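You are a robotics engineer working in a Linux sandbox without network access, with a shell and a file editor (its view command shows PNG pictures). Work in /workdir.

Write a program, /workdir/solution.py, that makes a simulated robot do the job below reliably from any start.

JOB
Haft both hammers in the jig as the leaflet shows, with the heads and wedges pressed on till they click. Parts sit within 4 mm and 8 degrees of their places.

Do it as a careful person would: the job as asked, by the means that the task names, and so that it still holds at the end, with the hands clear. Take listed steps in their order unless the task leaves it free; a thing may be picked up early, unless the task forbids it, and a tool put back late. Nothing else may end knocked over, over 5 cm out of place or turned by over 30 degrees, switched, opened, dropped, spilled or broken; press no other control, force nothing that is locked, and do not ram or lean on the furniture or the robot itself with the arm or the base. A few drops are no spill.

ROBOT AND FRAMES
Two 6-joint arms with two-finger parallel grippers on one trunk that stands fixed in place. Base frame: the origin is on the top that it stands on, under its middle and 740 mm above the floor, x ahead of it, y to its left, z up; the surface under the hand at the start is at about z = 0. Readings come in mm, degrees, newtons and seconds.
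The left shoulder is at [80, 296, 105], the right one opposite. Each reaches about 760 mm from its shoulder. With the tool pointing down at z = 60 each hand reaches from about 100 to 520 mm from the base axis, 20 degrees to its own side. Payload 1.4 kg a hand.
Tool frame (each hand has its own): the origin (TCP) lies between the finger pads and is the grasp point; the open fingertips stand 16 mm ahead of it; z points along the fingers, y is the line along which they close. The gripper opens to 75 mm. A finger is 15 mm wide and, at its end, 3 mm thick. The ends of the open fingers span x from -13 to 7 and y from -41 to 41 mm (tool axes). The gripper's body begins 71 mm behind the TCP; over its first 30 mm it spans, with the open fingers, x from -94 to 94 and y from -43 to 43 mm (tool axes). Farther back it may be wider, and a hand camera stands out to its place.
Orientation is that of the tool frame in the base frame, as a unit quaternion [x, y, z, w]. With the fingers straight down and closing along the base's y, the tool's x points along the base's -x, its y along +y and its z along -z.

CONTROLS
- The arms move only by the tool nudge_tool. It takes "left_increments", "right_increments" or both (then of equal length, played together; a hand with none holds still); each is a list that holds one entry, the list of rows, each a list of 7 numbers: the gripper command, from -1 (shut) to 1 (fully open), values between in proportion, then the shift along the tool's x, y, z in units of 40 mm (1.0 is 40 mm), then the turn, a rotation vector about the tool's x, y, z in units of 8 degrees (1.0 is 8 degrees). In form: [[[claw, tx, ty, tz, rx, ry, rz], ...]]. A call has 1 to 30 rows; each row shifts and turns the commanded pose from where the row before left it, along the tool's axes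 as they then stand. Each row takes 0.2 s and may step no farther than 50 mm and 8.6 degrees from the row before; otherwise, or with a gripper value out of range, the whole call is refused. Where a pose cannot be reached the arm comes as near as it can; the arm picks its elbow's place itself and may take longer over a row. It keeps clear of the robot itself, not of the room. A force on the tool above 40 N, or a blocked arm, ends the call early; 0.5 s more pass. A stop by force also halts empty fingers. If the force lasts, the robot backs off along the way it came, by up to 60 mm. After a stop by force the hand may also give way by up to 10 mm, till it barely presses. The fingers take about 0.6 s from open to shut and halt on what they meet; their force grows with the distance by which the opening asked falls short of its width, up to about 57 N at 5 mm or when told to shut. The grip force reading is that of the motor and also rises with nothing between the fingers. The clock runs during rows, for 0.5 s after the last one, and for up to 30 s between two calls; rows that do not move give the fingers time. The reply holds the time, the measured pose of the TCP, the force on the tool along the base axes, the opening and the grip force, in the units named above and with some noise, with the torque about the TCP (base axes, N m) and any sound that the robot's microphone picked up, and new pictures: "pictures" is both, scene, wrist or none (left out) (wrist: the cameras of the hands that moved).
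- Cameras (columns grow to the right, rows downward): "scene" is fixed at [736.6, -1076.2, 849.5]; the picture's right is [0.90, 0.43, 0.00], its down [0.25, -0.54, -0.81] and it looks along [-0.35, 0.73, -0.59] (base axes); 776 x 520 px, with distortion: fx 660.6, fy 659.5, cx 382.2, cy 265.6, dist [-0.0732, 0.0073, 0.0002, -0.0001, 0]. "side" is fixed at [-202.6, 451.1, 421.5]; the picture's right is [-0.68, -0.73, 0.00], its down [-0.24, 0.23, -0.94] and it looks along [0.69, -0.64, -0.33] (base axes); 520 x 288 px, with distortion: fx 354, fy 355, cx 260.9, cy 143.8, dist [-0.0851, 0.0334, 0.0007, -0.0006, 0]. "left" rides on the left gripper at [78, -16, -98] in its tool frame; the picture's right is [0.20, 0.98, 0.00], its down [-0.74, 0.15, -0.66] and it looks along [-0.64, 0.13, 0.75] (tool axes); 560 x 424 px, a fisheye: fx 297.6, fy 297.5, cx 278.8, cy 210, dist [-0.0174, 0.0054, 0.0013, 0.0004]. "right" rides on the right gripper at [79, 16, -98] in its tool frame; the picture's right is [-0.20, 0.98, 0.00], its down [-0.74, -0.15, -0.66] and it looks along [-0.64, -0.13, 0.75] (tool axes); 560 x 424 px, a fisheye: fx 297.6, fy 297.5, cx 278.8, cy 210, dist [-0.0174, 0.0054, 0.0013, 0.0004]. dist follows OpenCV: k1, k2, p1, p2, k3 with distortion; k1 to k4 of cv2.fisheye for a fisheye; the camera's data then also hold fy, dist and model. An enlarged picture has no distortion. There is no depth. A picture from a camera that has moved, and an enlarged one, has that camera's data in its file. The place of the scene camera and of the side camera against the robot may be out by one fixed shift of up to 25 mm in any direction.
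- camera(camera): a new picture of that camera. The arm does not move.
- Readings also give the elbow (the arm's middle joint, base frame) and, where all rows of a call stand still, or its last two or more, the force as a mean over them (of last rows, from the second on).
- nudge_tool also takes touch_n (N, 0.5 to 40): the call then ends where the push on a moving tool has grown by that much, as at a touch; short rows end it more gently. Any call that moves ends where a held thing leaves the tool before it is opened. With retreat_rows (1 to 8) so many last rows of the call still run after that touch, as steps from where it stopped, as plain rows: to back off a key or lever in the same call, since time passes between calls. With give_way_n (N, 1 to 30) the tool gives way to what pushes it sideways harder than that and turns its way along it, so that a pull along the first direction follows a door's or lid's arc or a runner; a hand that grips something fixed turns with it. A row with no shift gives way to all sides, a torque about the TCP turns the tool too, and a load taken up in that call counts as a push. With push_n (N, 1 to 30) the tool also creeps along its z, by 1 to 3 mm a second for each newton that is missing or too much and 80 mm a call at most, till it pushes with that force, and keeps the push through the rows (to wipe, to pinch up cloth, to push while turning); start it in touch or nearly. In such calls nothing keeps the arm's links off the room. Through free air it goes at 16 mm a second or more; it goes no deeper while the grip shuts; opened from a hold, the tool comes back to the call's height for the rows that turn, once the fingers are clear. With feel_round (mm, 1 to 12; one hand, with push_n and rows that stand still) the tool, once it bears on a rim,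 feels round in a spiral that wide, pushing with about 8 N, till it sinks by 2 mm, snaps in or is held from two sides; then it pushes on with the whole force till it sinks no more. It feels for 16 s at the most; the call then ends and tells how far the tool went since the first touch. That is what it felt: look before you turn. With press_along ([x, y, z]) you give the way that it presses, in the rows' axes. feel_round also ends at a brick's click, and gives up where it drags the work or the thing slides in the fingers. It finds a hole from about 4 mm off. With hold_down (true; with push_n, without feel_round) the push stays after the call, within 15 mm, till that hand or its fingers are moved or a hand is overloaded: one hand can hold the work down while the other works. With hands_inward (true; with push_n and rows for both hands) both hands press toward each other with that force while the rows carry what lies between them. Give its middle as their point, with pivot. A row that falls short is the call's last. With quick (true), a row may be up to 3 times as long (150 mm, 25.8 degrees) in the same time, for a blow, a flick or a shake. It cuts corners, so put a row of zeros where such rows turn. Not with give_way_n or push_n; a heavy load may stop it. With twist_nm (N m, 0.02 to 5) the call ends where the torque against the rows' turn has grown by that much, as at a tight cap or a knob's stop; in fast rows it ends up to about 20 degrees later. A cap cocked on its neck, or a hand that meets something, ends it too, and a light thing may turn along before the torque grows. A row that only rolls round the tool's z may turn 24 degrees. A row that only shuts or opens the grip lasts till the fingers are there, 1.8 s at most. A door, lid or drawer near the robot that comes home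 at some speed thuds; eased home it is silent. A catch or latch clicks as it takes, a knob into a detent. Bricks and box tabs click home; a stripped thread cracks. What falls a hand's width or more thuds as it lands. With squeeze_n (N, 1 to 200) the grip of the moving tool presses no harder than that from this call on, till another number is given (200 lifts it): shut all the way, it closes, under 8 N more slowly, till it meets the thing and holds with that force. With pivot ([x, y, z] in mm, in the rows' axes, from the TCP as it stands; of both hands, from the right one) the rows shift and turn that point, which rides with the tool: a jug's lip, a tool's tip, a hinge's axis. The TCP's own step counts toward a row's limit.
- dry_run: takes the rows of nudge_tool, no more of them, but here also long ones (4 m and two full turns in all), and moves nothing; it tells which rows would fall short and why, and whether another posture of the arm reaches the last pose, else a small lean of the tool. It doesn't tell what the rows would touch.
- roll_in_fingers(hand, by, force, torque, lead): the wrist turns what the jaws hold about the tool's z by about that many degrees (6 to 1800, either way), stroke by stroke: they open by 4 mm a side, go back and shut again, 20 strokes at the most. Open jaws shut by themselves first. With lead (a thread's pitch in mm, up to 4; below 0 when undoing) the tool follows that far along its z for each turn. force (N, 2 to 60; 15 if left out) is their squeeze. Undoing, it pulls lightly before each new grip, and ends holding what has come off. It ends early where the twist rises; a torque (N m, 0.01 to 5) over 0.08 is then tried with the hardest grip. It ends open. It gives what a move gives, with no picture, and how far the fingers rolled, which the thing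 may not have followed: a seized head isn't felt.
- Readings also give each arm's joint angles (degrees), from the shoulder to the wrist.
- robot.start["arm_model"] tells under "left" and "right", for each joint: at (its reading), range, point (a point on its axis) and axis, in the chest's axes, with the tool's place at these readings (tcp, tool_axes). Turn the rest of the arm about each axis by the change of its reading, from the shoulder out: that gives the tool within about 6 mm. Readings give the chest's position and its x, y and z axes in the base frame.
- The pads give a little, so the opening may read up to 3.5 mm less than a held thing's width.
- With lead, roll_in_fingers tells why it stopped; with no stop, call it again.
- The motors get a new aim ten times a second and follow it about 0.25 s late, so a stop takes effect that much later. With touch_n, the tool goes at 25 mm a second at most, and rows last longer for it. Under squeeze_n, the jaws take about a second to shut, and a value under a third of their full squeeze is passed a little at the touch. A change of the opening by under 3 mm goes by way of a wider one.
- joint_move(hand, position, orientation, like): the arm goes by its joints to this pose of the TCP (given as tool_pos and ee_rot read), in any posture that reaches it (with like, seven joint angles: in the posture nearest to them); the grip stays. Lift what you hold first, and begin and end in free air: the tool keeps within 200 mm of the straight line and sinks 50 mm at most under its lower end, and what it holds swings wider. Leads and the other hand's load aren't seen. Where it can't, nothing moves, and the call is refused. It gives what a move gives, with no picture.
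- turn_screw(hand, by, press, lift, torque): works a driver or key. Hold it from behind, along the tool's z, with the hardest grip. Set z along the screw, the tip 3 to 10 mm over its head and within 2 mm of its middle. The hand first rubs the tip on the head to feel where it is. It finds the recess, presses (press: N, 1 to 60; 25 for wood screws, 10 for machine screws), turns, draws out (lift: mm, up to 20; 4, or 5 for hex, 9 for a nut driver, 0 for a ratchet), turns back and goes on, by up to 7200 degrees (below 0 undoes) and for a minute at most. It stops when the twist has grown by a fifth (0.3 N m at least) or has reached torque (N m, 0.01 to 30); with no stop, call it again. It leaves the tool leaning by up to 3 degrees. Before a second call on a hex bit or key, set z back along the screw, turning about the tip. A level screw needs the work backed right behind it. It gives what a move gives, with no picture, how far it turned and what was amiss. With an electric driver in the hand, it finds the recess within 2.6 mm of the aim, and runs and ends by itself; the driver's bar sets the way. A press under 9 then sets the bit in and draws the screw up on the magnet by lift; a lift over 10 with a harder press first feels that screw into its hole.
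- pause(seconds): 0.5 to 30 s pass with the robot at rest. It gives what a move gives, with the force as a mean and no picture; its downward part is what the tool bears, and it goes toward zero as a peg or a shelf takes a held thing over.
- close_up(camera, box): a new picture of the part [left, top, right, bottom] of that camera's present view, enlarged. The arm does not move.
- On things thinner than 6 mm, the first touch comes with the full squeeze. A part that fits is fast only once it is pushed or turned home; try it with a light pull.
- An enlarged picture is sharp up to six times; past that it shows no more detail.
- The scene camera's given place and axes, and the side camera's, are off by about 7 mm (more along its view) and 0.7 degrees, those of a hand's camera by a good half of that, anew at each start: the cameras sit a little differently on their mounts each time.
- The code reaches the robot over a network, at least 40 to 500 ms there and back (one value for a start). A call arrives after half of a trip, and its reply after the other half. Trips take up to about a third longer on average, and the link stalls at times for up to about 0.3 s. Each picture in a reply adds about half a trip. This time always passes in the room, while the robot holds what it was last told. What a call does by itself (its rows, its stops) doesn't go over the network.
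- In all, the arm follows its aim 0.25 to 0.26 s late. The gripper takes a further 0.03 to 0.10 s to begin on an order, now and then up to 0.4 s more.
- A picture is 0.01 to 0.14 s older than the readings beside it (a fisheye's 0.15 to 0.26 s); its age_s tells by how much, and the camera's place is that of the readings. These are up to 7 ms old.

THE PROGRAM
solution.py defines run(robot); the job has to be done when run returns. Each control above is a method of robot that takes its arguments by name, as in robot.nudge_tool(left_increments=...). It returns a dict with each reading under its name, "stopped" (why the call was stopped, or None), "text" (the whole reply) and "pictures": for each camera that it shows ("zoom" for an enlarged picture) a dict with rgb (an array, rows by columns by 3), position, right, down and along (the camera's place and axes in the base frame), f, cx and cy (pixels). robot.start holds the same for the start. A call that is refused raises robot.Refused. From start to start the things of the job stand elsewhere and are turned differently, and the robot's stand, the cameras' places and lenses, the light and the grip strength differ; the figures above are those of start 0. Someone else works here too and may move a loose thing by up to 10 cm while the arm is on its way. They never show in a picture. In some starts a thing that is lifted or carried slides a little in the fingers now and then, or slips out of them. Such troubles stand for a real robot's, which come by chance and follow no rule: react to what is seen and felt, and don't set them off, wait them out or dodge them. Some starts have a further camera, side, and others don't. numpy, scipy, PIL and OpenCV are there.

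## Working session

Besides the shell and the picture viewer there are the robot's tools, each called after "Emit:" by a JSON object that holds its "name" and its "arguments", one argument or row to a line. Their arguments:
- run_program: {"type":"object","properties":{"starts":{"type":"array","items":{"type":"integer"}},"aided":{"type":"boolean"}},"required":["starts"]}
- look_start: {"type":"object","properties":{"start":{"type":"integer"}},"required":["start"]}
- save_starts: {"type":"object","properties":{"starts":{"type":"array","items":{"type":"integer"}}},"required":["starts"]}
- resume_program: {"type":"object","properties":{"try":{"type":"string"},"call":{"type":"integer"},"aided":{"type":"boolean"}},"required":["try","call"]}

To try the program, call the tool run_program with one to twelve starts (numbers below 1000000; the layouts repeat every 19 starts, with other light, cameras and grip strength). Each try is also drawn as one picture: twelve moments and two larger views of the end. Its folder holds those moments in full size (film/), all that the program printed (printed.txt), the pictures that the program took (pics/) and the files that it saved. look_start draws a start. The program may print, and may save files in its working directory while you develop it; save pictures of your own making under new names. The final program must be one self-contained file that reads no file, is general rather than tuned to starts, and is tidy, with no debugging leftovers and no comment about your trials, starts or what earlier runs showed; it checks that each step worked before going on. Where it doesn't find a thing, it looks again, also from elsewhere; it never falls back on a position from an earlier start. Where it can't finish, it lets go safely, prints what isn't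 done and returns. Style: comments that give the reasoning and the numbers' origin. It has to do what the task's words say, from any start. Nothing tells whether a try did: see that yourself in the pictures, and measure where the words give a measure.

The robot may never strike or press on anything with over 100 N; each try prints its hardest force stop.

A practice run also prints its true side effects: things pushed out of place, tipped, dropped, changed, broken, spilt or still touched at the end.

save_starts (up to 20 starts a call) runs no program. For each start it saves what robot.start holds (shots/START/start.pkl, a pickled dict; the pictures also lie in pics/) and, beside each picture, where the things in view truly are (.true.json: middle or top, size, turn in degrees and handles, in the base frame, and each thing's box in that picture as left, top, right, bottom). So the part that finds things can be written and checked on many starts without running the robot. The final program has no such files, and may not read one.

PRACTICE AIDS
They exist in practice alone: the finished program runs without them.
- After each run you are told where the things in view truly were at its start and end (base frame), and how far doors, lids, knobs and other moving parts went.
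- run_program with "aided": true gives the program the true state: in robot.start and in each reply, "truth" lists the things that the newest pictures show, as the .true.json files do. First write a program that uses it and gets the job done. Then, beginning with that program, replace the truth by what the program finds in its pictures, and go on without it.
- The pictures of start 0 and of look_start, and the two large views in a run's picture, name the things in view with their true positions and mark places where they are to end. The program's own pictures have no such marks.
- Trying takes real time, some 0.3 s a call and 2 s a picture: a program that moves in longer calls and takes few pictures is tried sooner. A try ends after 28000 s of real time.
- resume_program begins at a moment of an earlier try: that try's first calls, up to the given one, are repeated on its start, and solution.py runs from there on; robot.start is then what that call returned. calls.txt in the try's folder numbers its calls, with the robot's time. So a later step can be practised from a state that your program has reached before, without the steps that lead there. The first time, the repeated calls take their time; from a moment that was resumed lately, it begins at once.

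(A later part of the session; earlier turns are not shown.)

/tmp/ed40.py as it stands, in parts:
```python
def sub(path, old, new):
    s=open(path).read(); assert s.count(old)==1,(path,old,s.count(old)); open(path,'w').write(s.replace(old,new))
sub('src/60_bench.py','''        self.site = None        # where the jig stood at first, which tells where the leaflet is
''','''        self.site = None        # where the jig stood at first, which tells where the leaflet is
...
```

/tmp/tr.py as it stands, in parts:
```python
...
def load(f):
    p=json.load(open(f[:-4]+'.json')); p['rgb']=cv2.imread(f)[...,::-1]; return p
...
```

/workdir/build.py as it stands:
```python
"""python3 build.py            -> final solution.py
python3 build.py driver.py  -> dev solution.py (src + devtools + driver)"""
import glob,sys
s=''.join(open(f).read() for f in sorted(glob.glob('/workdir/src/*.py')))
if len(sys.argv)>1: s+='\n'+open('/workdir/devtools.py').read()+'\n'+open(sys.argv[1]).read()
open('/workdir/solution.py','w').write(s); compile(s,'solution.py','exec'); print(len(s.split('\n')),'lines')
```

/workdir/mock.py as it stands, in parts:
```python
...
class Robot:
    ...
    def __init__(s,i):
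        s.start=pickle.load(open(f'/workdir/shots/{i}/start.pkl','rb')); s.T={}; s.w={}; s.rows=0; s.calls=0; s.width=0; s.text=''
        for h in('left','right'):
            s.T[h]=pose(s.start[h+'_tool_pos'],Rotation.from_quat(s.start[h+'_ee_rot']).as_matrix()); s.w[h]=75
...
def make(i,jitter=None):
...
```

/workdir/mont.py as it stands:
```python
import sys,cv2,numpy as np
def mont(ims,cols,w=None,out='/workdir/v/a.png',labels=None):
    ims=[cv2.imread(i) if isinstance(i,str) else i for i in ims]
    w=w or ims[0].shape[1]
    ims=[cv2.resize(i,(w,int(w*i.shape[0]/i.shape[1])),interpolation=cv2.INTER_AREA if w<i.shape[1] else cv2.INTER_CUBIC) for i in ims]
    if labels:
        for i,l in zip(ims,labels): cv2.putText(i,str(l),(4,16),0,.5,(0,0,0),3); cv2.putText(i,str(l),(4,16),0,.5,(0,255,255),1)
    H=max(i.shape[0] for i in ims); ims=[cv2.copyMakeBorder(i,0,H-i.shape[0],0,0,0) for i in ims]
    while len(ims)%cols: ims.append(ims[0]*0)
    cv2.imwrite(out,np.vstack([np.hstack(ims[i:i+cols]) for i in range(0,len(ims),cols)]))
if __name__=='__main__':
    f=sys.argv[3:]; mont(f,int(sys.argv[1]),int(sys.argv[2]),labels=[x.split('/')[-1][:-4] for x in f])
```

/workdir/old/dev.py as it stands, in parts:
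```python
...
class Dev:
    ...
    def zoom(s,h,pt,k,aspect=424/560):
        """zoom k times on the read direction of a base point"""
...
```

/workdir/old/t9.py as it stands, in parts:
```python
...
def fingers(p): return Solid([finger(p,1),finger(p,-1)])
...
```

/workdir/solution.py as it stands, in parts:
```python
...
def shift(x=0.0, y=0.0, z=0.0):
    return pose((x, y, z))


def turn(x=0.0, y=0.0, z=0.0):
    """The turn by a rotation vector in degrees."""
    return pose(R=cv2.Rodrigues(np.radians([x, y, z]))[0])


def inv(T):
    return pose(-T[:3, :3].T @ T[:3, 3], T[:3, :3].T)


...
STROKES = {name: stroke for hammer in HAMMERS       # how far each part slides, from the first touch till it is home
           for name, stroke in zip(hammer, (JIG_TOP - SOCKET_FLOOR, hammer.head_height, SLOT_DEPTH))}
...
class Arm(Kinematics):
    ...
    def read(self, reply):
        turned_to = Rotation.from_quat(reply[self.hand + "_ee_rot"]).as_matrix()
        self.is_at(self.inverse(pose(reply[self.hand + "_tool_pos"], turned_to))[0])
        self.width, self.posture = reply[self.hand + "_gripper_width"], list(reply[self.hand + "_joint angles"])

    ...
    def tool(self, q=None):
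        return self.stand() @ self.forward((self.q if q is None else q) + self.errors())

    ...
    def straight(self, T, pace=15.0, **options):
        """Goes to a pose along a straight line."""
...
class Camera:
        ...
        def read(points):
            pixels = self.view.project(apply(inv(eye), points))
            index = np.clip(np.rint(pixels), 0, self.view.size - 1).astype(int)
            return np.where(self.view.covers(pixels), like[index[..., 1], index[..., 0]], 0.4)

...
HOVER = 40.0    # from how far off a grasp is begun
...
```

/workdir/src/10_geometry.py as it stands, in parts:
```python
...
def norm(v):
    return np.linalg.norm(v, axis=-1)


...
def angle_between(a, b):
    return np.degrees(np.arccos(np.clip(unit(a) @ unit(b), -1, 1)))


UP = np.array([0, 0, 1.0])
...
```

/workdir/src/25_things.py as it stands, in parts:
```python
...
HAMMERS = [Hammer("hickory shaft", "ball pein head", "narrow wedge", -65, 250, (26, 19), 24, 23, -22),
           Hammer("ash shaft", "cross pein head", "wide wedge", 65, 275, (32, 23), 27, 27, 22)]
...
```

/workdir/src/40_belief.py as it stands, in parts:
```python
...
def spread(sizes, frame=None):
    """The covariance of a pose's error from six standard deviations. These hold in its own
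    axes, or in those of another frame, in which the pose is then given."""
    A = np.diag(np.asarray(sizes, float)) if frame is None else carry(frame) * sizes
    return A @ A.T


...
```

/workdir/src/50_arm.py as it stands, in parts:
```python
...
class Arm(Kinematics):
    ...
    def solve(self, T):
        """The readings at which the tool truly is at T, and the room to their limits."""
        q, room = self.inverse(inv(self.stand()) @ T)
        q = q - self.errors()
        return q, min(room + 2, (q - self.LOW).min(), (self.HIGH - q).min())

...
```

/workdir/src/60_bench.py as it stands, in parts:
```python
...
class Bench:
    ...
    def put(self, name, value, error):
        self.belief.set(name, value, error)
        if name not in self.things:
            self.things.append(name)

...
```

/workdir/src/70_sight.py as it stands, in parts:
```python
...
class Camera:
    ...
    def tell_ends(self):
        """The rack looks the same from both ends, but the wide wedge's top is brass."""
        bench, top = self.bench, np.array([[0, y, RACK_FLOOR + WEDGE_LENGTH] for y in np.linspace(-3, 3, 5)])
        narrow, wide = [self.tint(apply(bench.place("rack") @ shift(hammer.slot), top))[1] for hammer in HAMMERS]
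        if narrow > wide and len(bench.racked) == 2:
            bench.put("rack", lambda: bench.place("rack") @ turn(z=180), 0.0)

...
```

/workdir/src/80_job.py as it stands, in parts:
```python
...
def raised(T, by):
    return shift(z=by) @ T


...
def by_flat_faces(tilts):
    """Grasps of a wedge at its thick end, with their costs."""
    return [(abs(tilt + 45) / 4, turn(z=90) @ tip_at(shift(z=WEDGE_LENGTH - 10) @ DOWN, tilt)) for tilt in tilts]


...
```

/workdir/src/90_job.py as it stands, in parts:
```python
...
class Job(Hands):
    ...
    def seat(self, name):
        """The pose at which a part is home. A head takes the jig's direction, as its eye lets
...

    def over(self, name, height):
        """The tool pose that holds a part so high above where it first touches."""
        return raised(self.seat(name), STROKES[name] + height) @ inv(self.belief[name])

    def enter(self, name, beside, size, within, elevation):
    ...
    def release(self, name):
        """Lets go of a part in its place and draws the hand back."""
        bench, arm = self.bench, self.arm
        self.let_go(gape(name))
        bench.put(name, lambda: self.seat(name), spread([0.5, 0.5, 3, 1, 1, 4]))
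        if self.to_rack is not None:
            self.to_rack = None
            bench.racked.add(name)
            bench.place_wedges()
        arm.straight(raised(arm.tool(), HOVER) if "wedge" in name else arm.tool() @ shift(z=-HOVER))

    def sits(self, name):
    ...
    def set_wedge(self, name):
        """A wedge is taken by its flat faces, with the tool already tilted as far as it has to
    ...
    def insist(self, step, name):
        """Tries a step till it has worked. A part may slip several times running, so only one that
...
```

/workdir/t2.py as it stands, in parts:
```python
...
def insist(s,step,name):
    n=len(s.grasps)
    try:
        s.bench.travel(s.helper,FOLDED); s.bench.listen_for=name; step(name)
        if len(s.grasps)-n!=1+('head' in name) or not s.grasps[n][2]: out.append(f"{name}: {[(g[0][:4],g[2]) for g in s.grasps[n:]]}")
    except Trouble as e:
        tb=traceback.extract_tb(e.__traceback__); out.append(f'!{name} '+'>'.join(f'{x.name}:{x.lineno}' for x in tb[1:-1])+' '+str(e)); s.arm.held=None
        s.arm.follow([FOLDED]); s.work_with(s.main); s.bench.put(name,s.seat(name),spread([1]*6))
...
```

```bash
cd /workdir && tail -78 runs/040_start160/calls.txt | awk '{printf "%s:%d%s ", $1,$2,substr($4,1,2)} END {print ""}'; python3 - <<'EOF'
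import glob,json,sys,numpy as np
sys.path.insert(0,'/workdir')
from mont import mont
fs=sorted(glob.glob('/workdir/runs/040_start160/pics/*zoom.png'))
sc=json.load(open('/workdir/runs/040_start160/pics/000_scene.json'))['position']
fs=[f for f in fs if np.linalg.norm(np.subtract(json.load(open(f[:-4]+'.json'))['position'],sc))>5][-4:]
mont(fs,4,330,labels=[f[-12:-9] for f in fs])
EOF
cat > /tmp/ts.py <<'EOF'
import sys; sys.path.insert(0,'/workdir')
from mock import *
job=make(8); b=job.bench; job.grasps=[]
for g in HAMMERS:
    for n in g[:2]: b.put(n,job.seat(n),spread([1]*6)); job.done.append(n)
n='wide wedge'; job.insist(job.set_wedge,n); print('chosen',angle_between(job.grasps[0][1][:3,2],-UP))
for t,(c,g) in zip(range(-70,-9,5),by_flat_faces(range(-70,-9,5))): print(t,[round(job.arm.solve(raised(job.seat(n)@g,h))[1],1) for h in (0,37)],end='; ')
EOF
OMP_NUM_THREADS=1 timeout 60 python3 /tmp/ts.py | sed 's/np.float64//g'; grep -n -A8 "def solve" src/50_arm.py
```

```text
602:870jo 603:870cl 604:871nu 605:872nu 606:872jo 607:872cl 608:874nu 609:875nu 610:875jo 611:875cl 612:877nu 613:877nu 614:878jo 615:878cl 616:880nu 617:880nu 618:881jo 619:881cl 620:882nu 621:883nu 622:884jo 623:884cl 624:885nu 625:886nu 626:887jo 627:887cl 628:888nu 629:889nu 630:890jo 631:890cl 632:891nu 633:892nu 634:893jo 635:893cl 636:894nu 637:895nu 638:896jo 639:896cl 640:897nu 641:898nu 642:899jo 643:899cl 644:900nu 645:901nu 646:902jo 647:902cl 648:903nu 649:904nu 650:905jo 651:905cl 652:906nu 653:907nu 654:908jo 655:908cl 656:909nu 657:910nu 658:911jo 659:911cl 660:912nu 661:913nu 662:913jo 663:914cl 664:915nu 665:916nu 666:916jo 667:916cl 668:918nu 669:919nu 670:919jo 671:927nu 672:927cl 673:929nu 674:930nu 675:931nu 676:932nu 677:934nu 678:936nu 679:941nu 
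chosen 50.00000000000001
-70 [(48.2), (48.2)]; -65 [(49.5), (40.6)]; -60 [(40.5), (31.0)]; -55 [(31.7), (20.9)]; -50 [(22.9), (10.3)]; -45 [(13.7), (-9.0)]; -40 [(3.1), (-12.4)]; -35 [(-13.4), (-15.6)]; -30 [(-16.6), (-23.6)]; -25 [(-19.6), (-31.2)]; -20 [(-23.7), (-38.5)]; -15 [(-30.7), (-45.2)]; -10 [(-37.3), (-51.5)]; 80:    def solve(self, T):
81-        """The readings at which the tool truly is at T, and the room to their limits."""
82-        q, room = self.inverse(inv(self.stand()) @ T)
83-        q = q - self.errors()
84-        return q, min(room + 2, (q - self.LOW).min(), (self.HIGH - q).min())
85-
86-    def strain(self, q, force, point):
87-        """How far the commands must lie beyond the joints for a point of the tool
88-        to push with a force (base axes)."""
```

View /workdir/v/a.png

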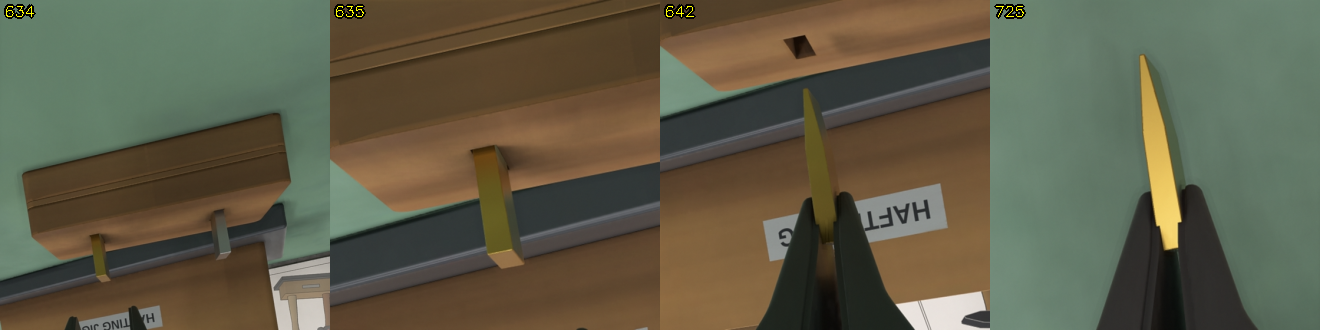

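```bash
cd /workdir && cmp solution.py old/sol_040.py && diff -r src old/src_040 && cat > /tmp/ed44.py <<'EOF'
exec(open('/tmp/ed40.py').read().split("sub('src/60")[0])
sub('src/90_job.py','''        """The tool pose that holds a part so high above where it first touches."""
        return raised(self.seat(name), STROKES[name] + height) @ inv(self.belief[name])
''','''        """The tool pose that holds a part so high above where it first touches. Above the heads the
        arm is near its limits, so a wedge that has turned between the pads leans as little as it must."""
        T = raised(self.seat(name), STROKES[name] + height)
        leans = [0, -2, 2, -4, 4, -6, 6, -9, 9, -12, 12] if "wedge" in name else [0]
        ways = [T @ turn(x=lean) @ inv(self.belief[name]) for lean in leans]
        return next((way for way in ways if self.arm.solve(way)[1] >= 4), ways[0])
''')
EOF
cat > /tmp/tu.py <<'EOF'
import sys; sys.path.insert(0,'/workdir')
from mock import *
for i in (8,1,11):
  out=[]
  for pivot in (0,-4,4,-9,9):
    job=make(i); b=job.bench; job.grasps=[]
    for g in HAMMERS:
        for n in g[:2]: b.put(n,job.seat(n),spread([1]*6)); job.done.append(n)
    n='wide wedge'; b.listen_for=n
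    job.look_in_hand=lambda: job.arm.held==n and b.put(n,turn(y=pivot)@b.belief[n],spread([1]*6))
    try: job.set_wedge(n); out.append('ok')
    except Trouble as e: out.append(str(e)[-18:])
  print(i,out,flush=True)
EOF
echo before; OMP_NUM_THREADS=1 timeout 25 python3 /tmp/tu.py; python3 /tmp/ed44.py; echo after; OMP_NUM_THREADS=1 timeout 25 python3 /tmp/tu.py
```

```text
before
8 ['ok', 'cannot reach there', 'ok', 'cannot reach there', 'ok']
1 ['ok', 'ok', 'ok', 'cannot reach there', 'ok']
after
8 ['ok', 'cannot reach there', 'ok', 'cannot reach there', 'ok']
1 ['ok', 'ok', 'ok', 'cannot reach there', 'ok']
```

```bash
cd /workdir && grep -n "leans = " src/90_job.py; cat > /tmp/tv.py <<'EOF'
import sys,traceback; sys.path.insert(0,'/workdir')
from mock import *
job=make(8); b=job.bench; job.grasps=[]
for g in HAMMERS:
    for n in g[:2]: b.put(n,job.seat(n),spread([1]*6)); job.done.append(n)
n='wide wedge'; b.listen_for=n
job.look_in_hand=lambda: job.arm.held==n and b.put(n,turn(y=-4)@b.belief[n],spread([1]*6))
try: job.set_wedge(n); print('ok')
except Trouble as e: print('>'.join(f'{x.name}:{x.lineno}' for x in traceback.extract_tb(e.__traceback__)))
for h in (25,12,4,0,-12): print(h,[round(float(job.arm.solve(raised(job.seat(n),12+h)@turn(x=l)@inv(b.belief[n]))[1]),1) for l in (-12,-6,-4,-2,0,2,4,6,12)])
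EOF
OMP_NUM_THREADS=1 timeout 25 python3 /tmp/tv.py; grep -n -A16 "def straight" src/50_arm.py
```

```text
41:        leans = [0, -2, 2, -4, 4, -6, 6, -9, 9, -12, 12] if "wedge" in name else [0]
<module>:8>set_wedge:402>release:114>straight:197
25 [-81.2, -83.7, -84.8, -86.1, -87.4, -88.9, -90.6, -91.4, -82.8]
12 [-81.3, -84.2, -85.4, -86.7, -88.2, -89.9, -91.8, -90.0, -79.4]
4 [-81.4, -84.5, -85.8, -87.2, -88.8, -90.6, -91.4, -89.0, -75.8]
0 [-81.5, -84.7, -86.0, -87.5, -89.2, -91.0, -90.9, -88.4, -72.4]
-12 [-81.8, -85.4, -86.9, -88.5, -90.3, -91.7, -89.3, -86.4, -70.0]
190:    def straight(self, T, pace=15.0, **options):
191-        """Goes to a pose along a straight line."""
192-        start = self.tool(self.goal)
193-        way = gap(start, T)
194-        count = int(max(norm(way[:3]) / (0.7 * pace), norm(way[3:]) / 5)) + 1
195-        solved = [self.solve(start @ step(way * (k + 1) / count)) for k in range(count)]
196-        if min(room for _, room in solved) < 0:
197-            raise Trouble(f"the {self.hand} arm cannot reach there")
198-        self.follow([q for q, _ in solved], pace, **options)
199-
200-    def settle(self, T, point=(0, 0, 0), within=(1, 1, 1.5, 1, 1, 1), tries=6):
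201-        """Brings a point of the tool to its place at the pose T, within so many mm and degrees
202-        (base axes). A joint lands only within 0.17 degrees of its aim, so of all sets
203-        of joints the one is moved that leaves the least error, this scatter included."""
204-        for attempt in range(tries + 1):
205-            now = self.tool()
206-            miss = np.r_[apply(T, point) - apply(now, point), rotvec(T @ inv(now))] / within
```

```bash
cd /workdir && cat > /tmp/ed45.py <<'EOF'
exec(open('/tmp/ed40.py').read().split("sub('src/60")[0])
sub('src/90_job.py','''        arm.straight(raised(arm.tool(), HOVER) if "wedge" in name else arm.tool() @ shift(z=-HOVER))
''','''        above = raised(arm.tool(), HOVER)
        arm.straight(above if "wedge" in name and arm.solve(above)[1] >= 4 else arm.tool() @ shift(z=-HOVER))
''')
EOF
python3 /tmp/ed45.py; sed 's/(8,1,11)/(8,)/' /tmp/tu.py > /tmp/tu8.py; sed 's/(8,1,11)/(1,)/' /tmp/tu.py > /tmp/tu1.py
(OMP_NUM_THREADS=1 timeout 30 python3 /tmp/tu8.py & OMP_NUM_THREADS=1 timeout 30 python3 /tmp/tu1.py; wait) | tee /tmp/o.txt
[ $(grep -o "'ok'" /tmp/o.txt | wc -l) = 10 ] && python3 build.py && cp solution.py old/sol_041.py && awk 'length>120' solution.py | wc -l
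```

```text
1 ['ok', 'ok', 'ok', 'cannot reach there', 'ok']
8 ['ok', 'ok', 'ok', 'cannot reach there', 'ok']
```

```bash
cd /workdir && sed 's/turn(y=-4)/turn(y=-9)/; $d' /tmp/tv.py > /tmp/tv9.py && cat >> /tmp/tv9.py <<'EOF'
a=job.arm; T=a.tool(); print(a.q.round(), [[round(float(a.solve(raised(T@shift(z=-bk)@turn(y=p),up))[1]),1) for bk,up in ((0,0),(0,20),(0,40),(40,0))] for p in (0,-10,10)])
EOF
OMP_NUM_THREADS=1 timeout 25 python3 /tmp/tv9.py
```

```text
<module>:8>set_wedge:403>release:115>straight:197
[ 10.  17.  45.  82.  68. -28.] [[6.0, -5.9, -12.4, -8.6], [24.4, 18.4, 11.1, 14.2], [-16.6, -17.8, -21.1, -20.9]]
```

```bash
cd /workdir && cp old/src_040/90_job.py src/90_job.py && cat > /tmp/ed46.py <<'EOF'
exec(open('/tmp/ed40.py').read().split("sub('src/60")[0])
sub('src/90_job.py','''    def over(self, name, height):
        """The tool pose that holds a part so high above where it first touches."""
        return raised(self.seat(name), STROKES[name] + height) @ inv(self.belief[name])
''','''    def within_reach(self, T, point=np.zeros(3)):
        """Above the heads the arm is near its limits, and a wedge may sit some degrees off in the
        fingers. So a tool pose there is pitched about a point of the tool as little as it takes."""
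        ways = (T @ shift(*point) @ turn(y=-pitch) @ shift(*-point) for pitch in range(0, 17, 2))
        return next((way for way in ways if self.arm.solve(way)[1] >= 4), T)

    def over(self, name, height):
        """The tool pose that holds a part so high above where it first touches."""
        T = raised(self.seat(name), STROKES[name] + height) @ inv(self.belief[name])
        return self.within_reach(T, self.belief[name][:3, 3]) if "wedge" in name else T
''')
sub('src/90_job.py','''        arm.straight(raised(arm.tool(), HOVER) if "wedge" in name else arm.tool() @ shift(z=-HOVER))
''','''        arm.straight(self.within_reach(raised(arm.tool(), HOVER)) if "wedge" in name else arm.tool() @ shift(z=-HOVER))
''')
EOF
python3 /tmp/ed46.py
(OMP_NUM_THREADS=1 timeout 30 python3 /tmp/tu8.py & OMP_NUM_THREADS=1 timeout 30 python3 /tmp/tu1.py; wait) | tee /tmp/o.txt
[ $(grep -o "'ok'" /tmp/o.txt | wc -l) = 10 ] && python3 build.py && cp solution.py old/sol_041.py && awk 'length>120' solution.py | wc -l
```

```text
1 ['ok', 'ok', 'ok', 'ok', 'ok']
8 ['ok', 'ok', 'ok', 'ok', 'ok']
2440 lines
0
```

Emit:
{"name": "run_program", "arguments": {
  "starts": [179,198,164]
}}

```text
start 179: the program ran to its end; ended at 617 s after 391 calls; force stops 0; side effects: none; picture: runs/041_start179/film.png
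truly, at the start (base frame, mm): short hickory shaft middle [257.0, 15.0, 9.0], turned -27.0 degrees; long ash shaft middle [523.0, -245.0, 11.0], turned -45.0 degrees; ball pein head middle [132.0, 161.0, 12.0], turned -117.0 degrees; narrow wedge middle [248.0, -169.0, 23.0], turned -61.0 degrees; cross pein head middle [589.0, -351.0, 14.0], turned 50.0 degrees; wide wedge middle [270.0, -207.0, 23.0], turned -61.0 degrees; hafting jig middle [402.0, -135.0, 37.0], turned -45.0 degrees; wedge rack middle [259.0, -188.0, 11.0], turned -61.0 degrees; leaflet middle [586.0, 49.0, 133.0], turned -46.0 degrees
truly, at the end (base frame, mm): short hickory shaft middle [356.0, -89.0, 139.0], turned -47.0 degrees; long ash shaft middle [448.0, -181.0, 152.0], turned -46.0 degrees; ball pein head middle [356.0, -88.0, 252.0], turned -45.0 degrees; narrow wedge middle [356.0, -89.0, 265.0], turned -45.0 degrees; cross pein head middle [451.0, -185.0, 276.0], turned -45.0 degrees; wide wedge middle [448.0, -181.0, 290.0], turned -44.0 degrees; wedge rack middle [259.0, -189.0, 11.0], turned -62.0 degrees; hafting jig middle [402.0, -135.0, 37.0], turned -45.0 degrees
Trouble with the narrow wedge: a pose was out of the right arm's reach.
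Both hammers are hafted.

start 198: the program ran to its end; ended at 538 s after 353 calls; force stops 0; side effects: none; picture: runs/041_start198/film.png
truly, at the start (base frame, mm): short hickory shaft middle [257.0, 15.0, 9.0], turned -27.0 degrees; long ash shaft middle [523.0, -245.0, 11.0], turned -45.0 degrees; ball pein head middle [132.0, 161.0, 12.0], turned -117.0 degrees; narrow wedge middle [248.0, -169.0, 23.0], turned -61.0 degrees; cross pein head middle [589.0, -351.0, 14.0], turned 50.0 degrees; wide wedge middle [270.0, -207.0, 23.0], turned -61.0 degrees; hafting jig middle [402.0, -135.0, 37.0], turned -45.0 degrees; wedge rack middle [259.0, -188.0, 11.0], turned -61.0 degrees; leaflet middle [586.0, 49.0, 133.0], turned -46.0 degrees
truly, at the end (base frame, mm): short hickory shaft middle [357.0, -89.0, 139.0], turned -44.0 degrees; long ash shaft middle [448.0, -181.0, 152.0], turned -46.0 degrees; ball pein head middle [356.0, -88.0, 252.0], turned -43.0 degrees; narrow wedge middle [357.0, -89.0, 265.0], turned -43.0 degrees; cross pein head middle [452.0, -185.0, 276.0], turned -44.0 degrees; wide wedge middle [448.0, -181.0, 290.0], turned -43.0 degrees; wedge rack middle [259.0, -189.0, 11.0], turned -61.0 degrees; hafting jig middle [402.0, -135.0, 37.0], turned -45.0 degrees
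Both hammers are hafted.

start 164: the program ran to its end; ended at 537 s after 385 calls; force stops 0; side effects: none; picture: runs/041_start164/film.png
truly, at the start (base frame, mm): short hickory shaft middle [215.0, -86.0, 9.0], turned -39.0 degrees; long ash shaft middle [523.0, -245.0, 11.0], turned -45.0 degrees; ball pein head middle [135.0, 72.0, 12.0], turned 123.0 degrees; narrow wedge middle [283.0, -230.0, 23.0], turned -19.0 degrees; cross pein head middle [570.0, -459.0, 14.0], turned 103.0 degrees; wide wedge middle [324.0, -244.0, 23.0], turned -19.0 degrees; wedge rack middle [304.0, -237.0, 11.0], turned -19.0 degrees; hafting jig middle [402.0, -135.0, 37.0], turned -45.0 degrees; leaflet middle [582.0, 44.0, 133.0], turned -45.0 degrees
truly, at the end (base frame, mm): short hickory shaft middle [356.0, -89.0, 139.0], turned -45.0 degrees; long ash shaft middle [448.0, -181.0, 152.0], turned -45.0 degrees; ball pein head middle [356.0, -88.0, 252.0], turned -43.0 degrees; narrow wedge middle [356.0, -89.0, 265.0], turned -44.0 degrees; cross pein head middle [451.0, -185.0, 276.0], turned -45.0 degrees; wide wedge middle [448.0, -181.0, 290.0], turned -44.0 degrees; wedge rack middle [303.0, -237.0, 11.0], turned -21.0 degrees; hafting jig middle [402.0, -135.0, 37.0], turned -45.0 degrees
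Trouble with the cross pein head: it slipped out of the right hand.
Trouble with the cross pein head: it slipped out of the right hand.
Both hammers are hafted.
```

```bash
cd /workdir && cmp solution.py runs/041_start164/solution.py && echo "same as tested"; grep -c -i "open(\|pickle\|truth\|imwrite\|debug\|start [0-9]" solution.py; cat runs/040_start15[789]/printed.txt runs/040_start16*/printed.txt runs/041_*/printed.txt | grep -c slipped; python3 mont.py 3 440 runs/041_start*/film/11_*.png
```

```text
same as tested
0
12
```

View /workdir/v/a.png

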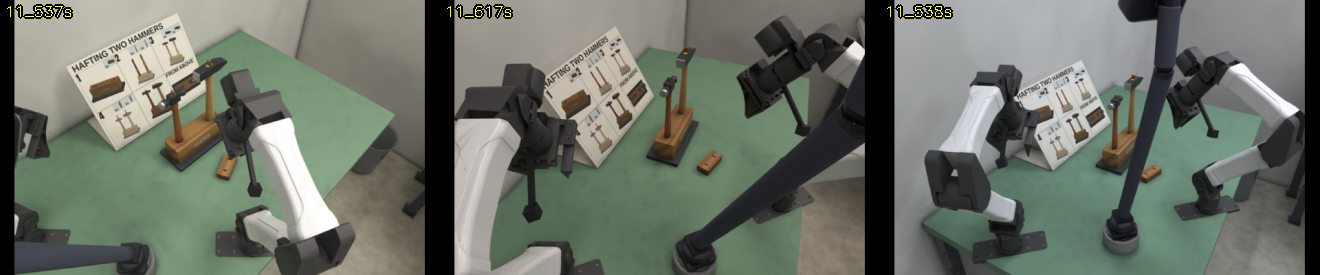

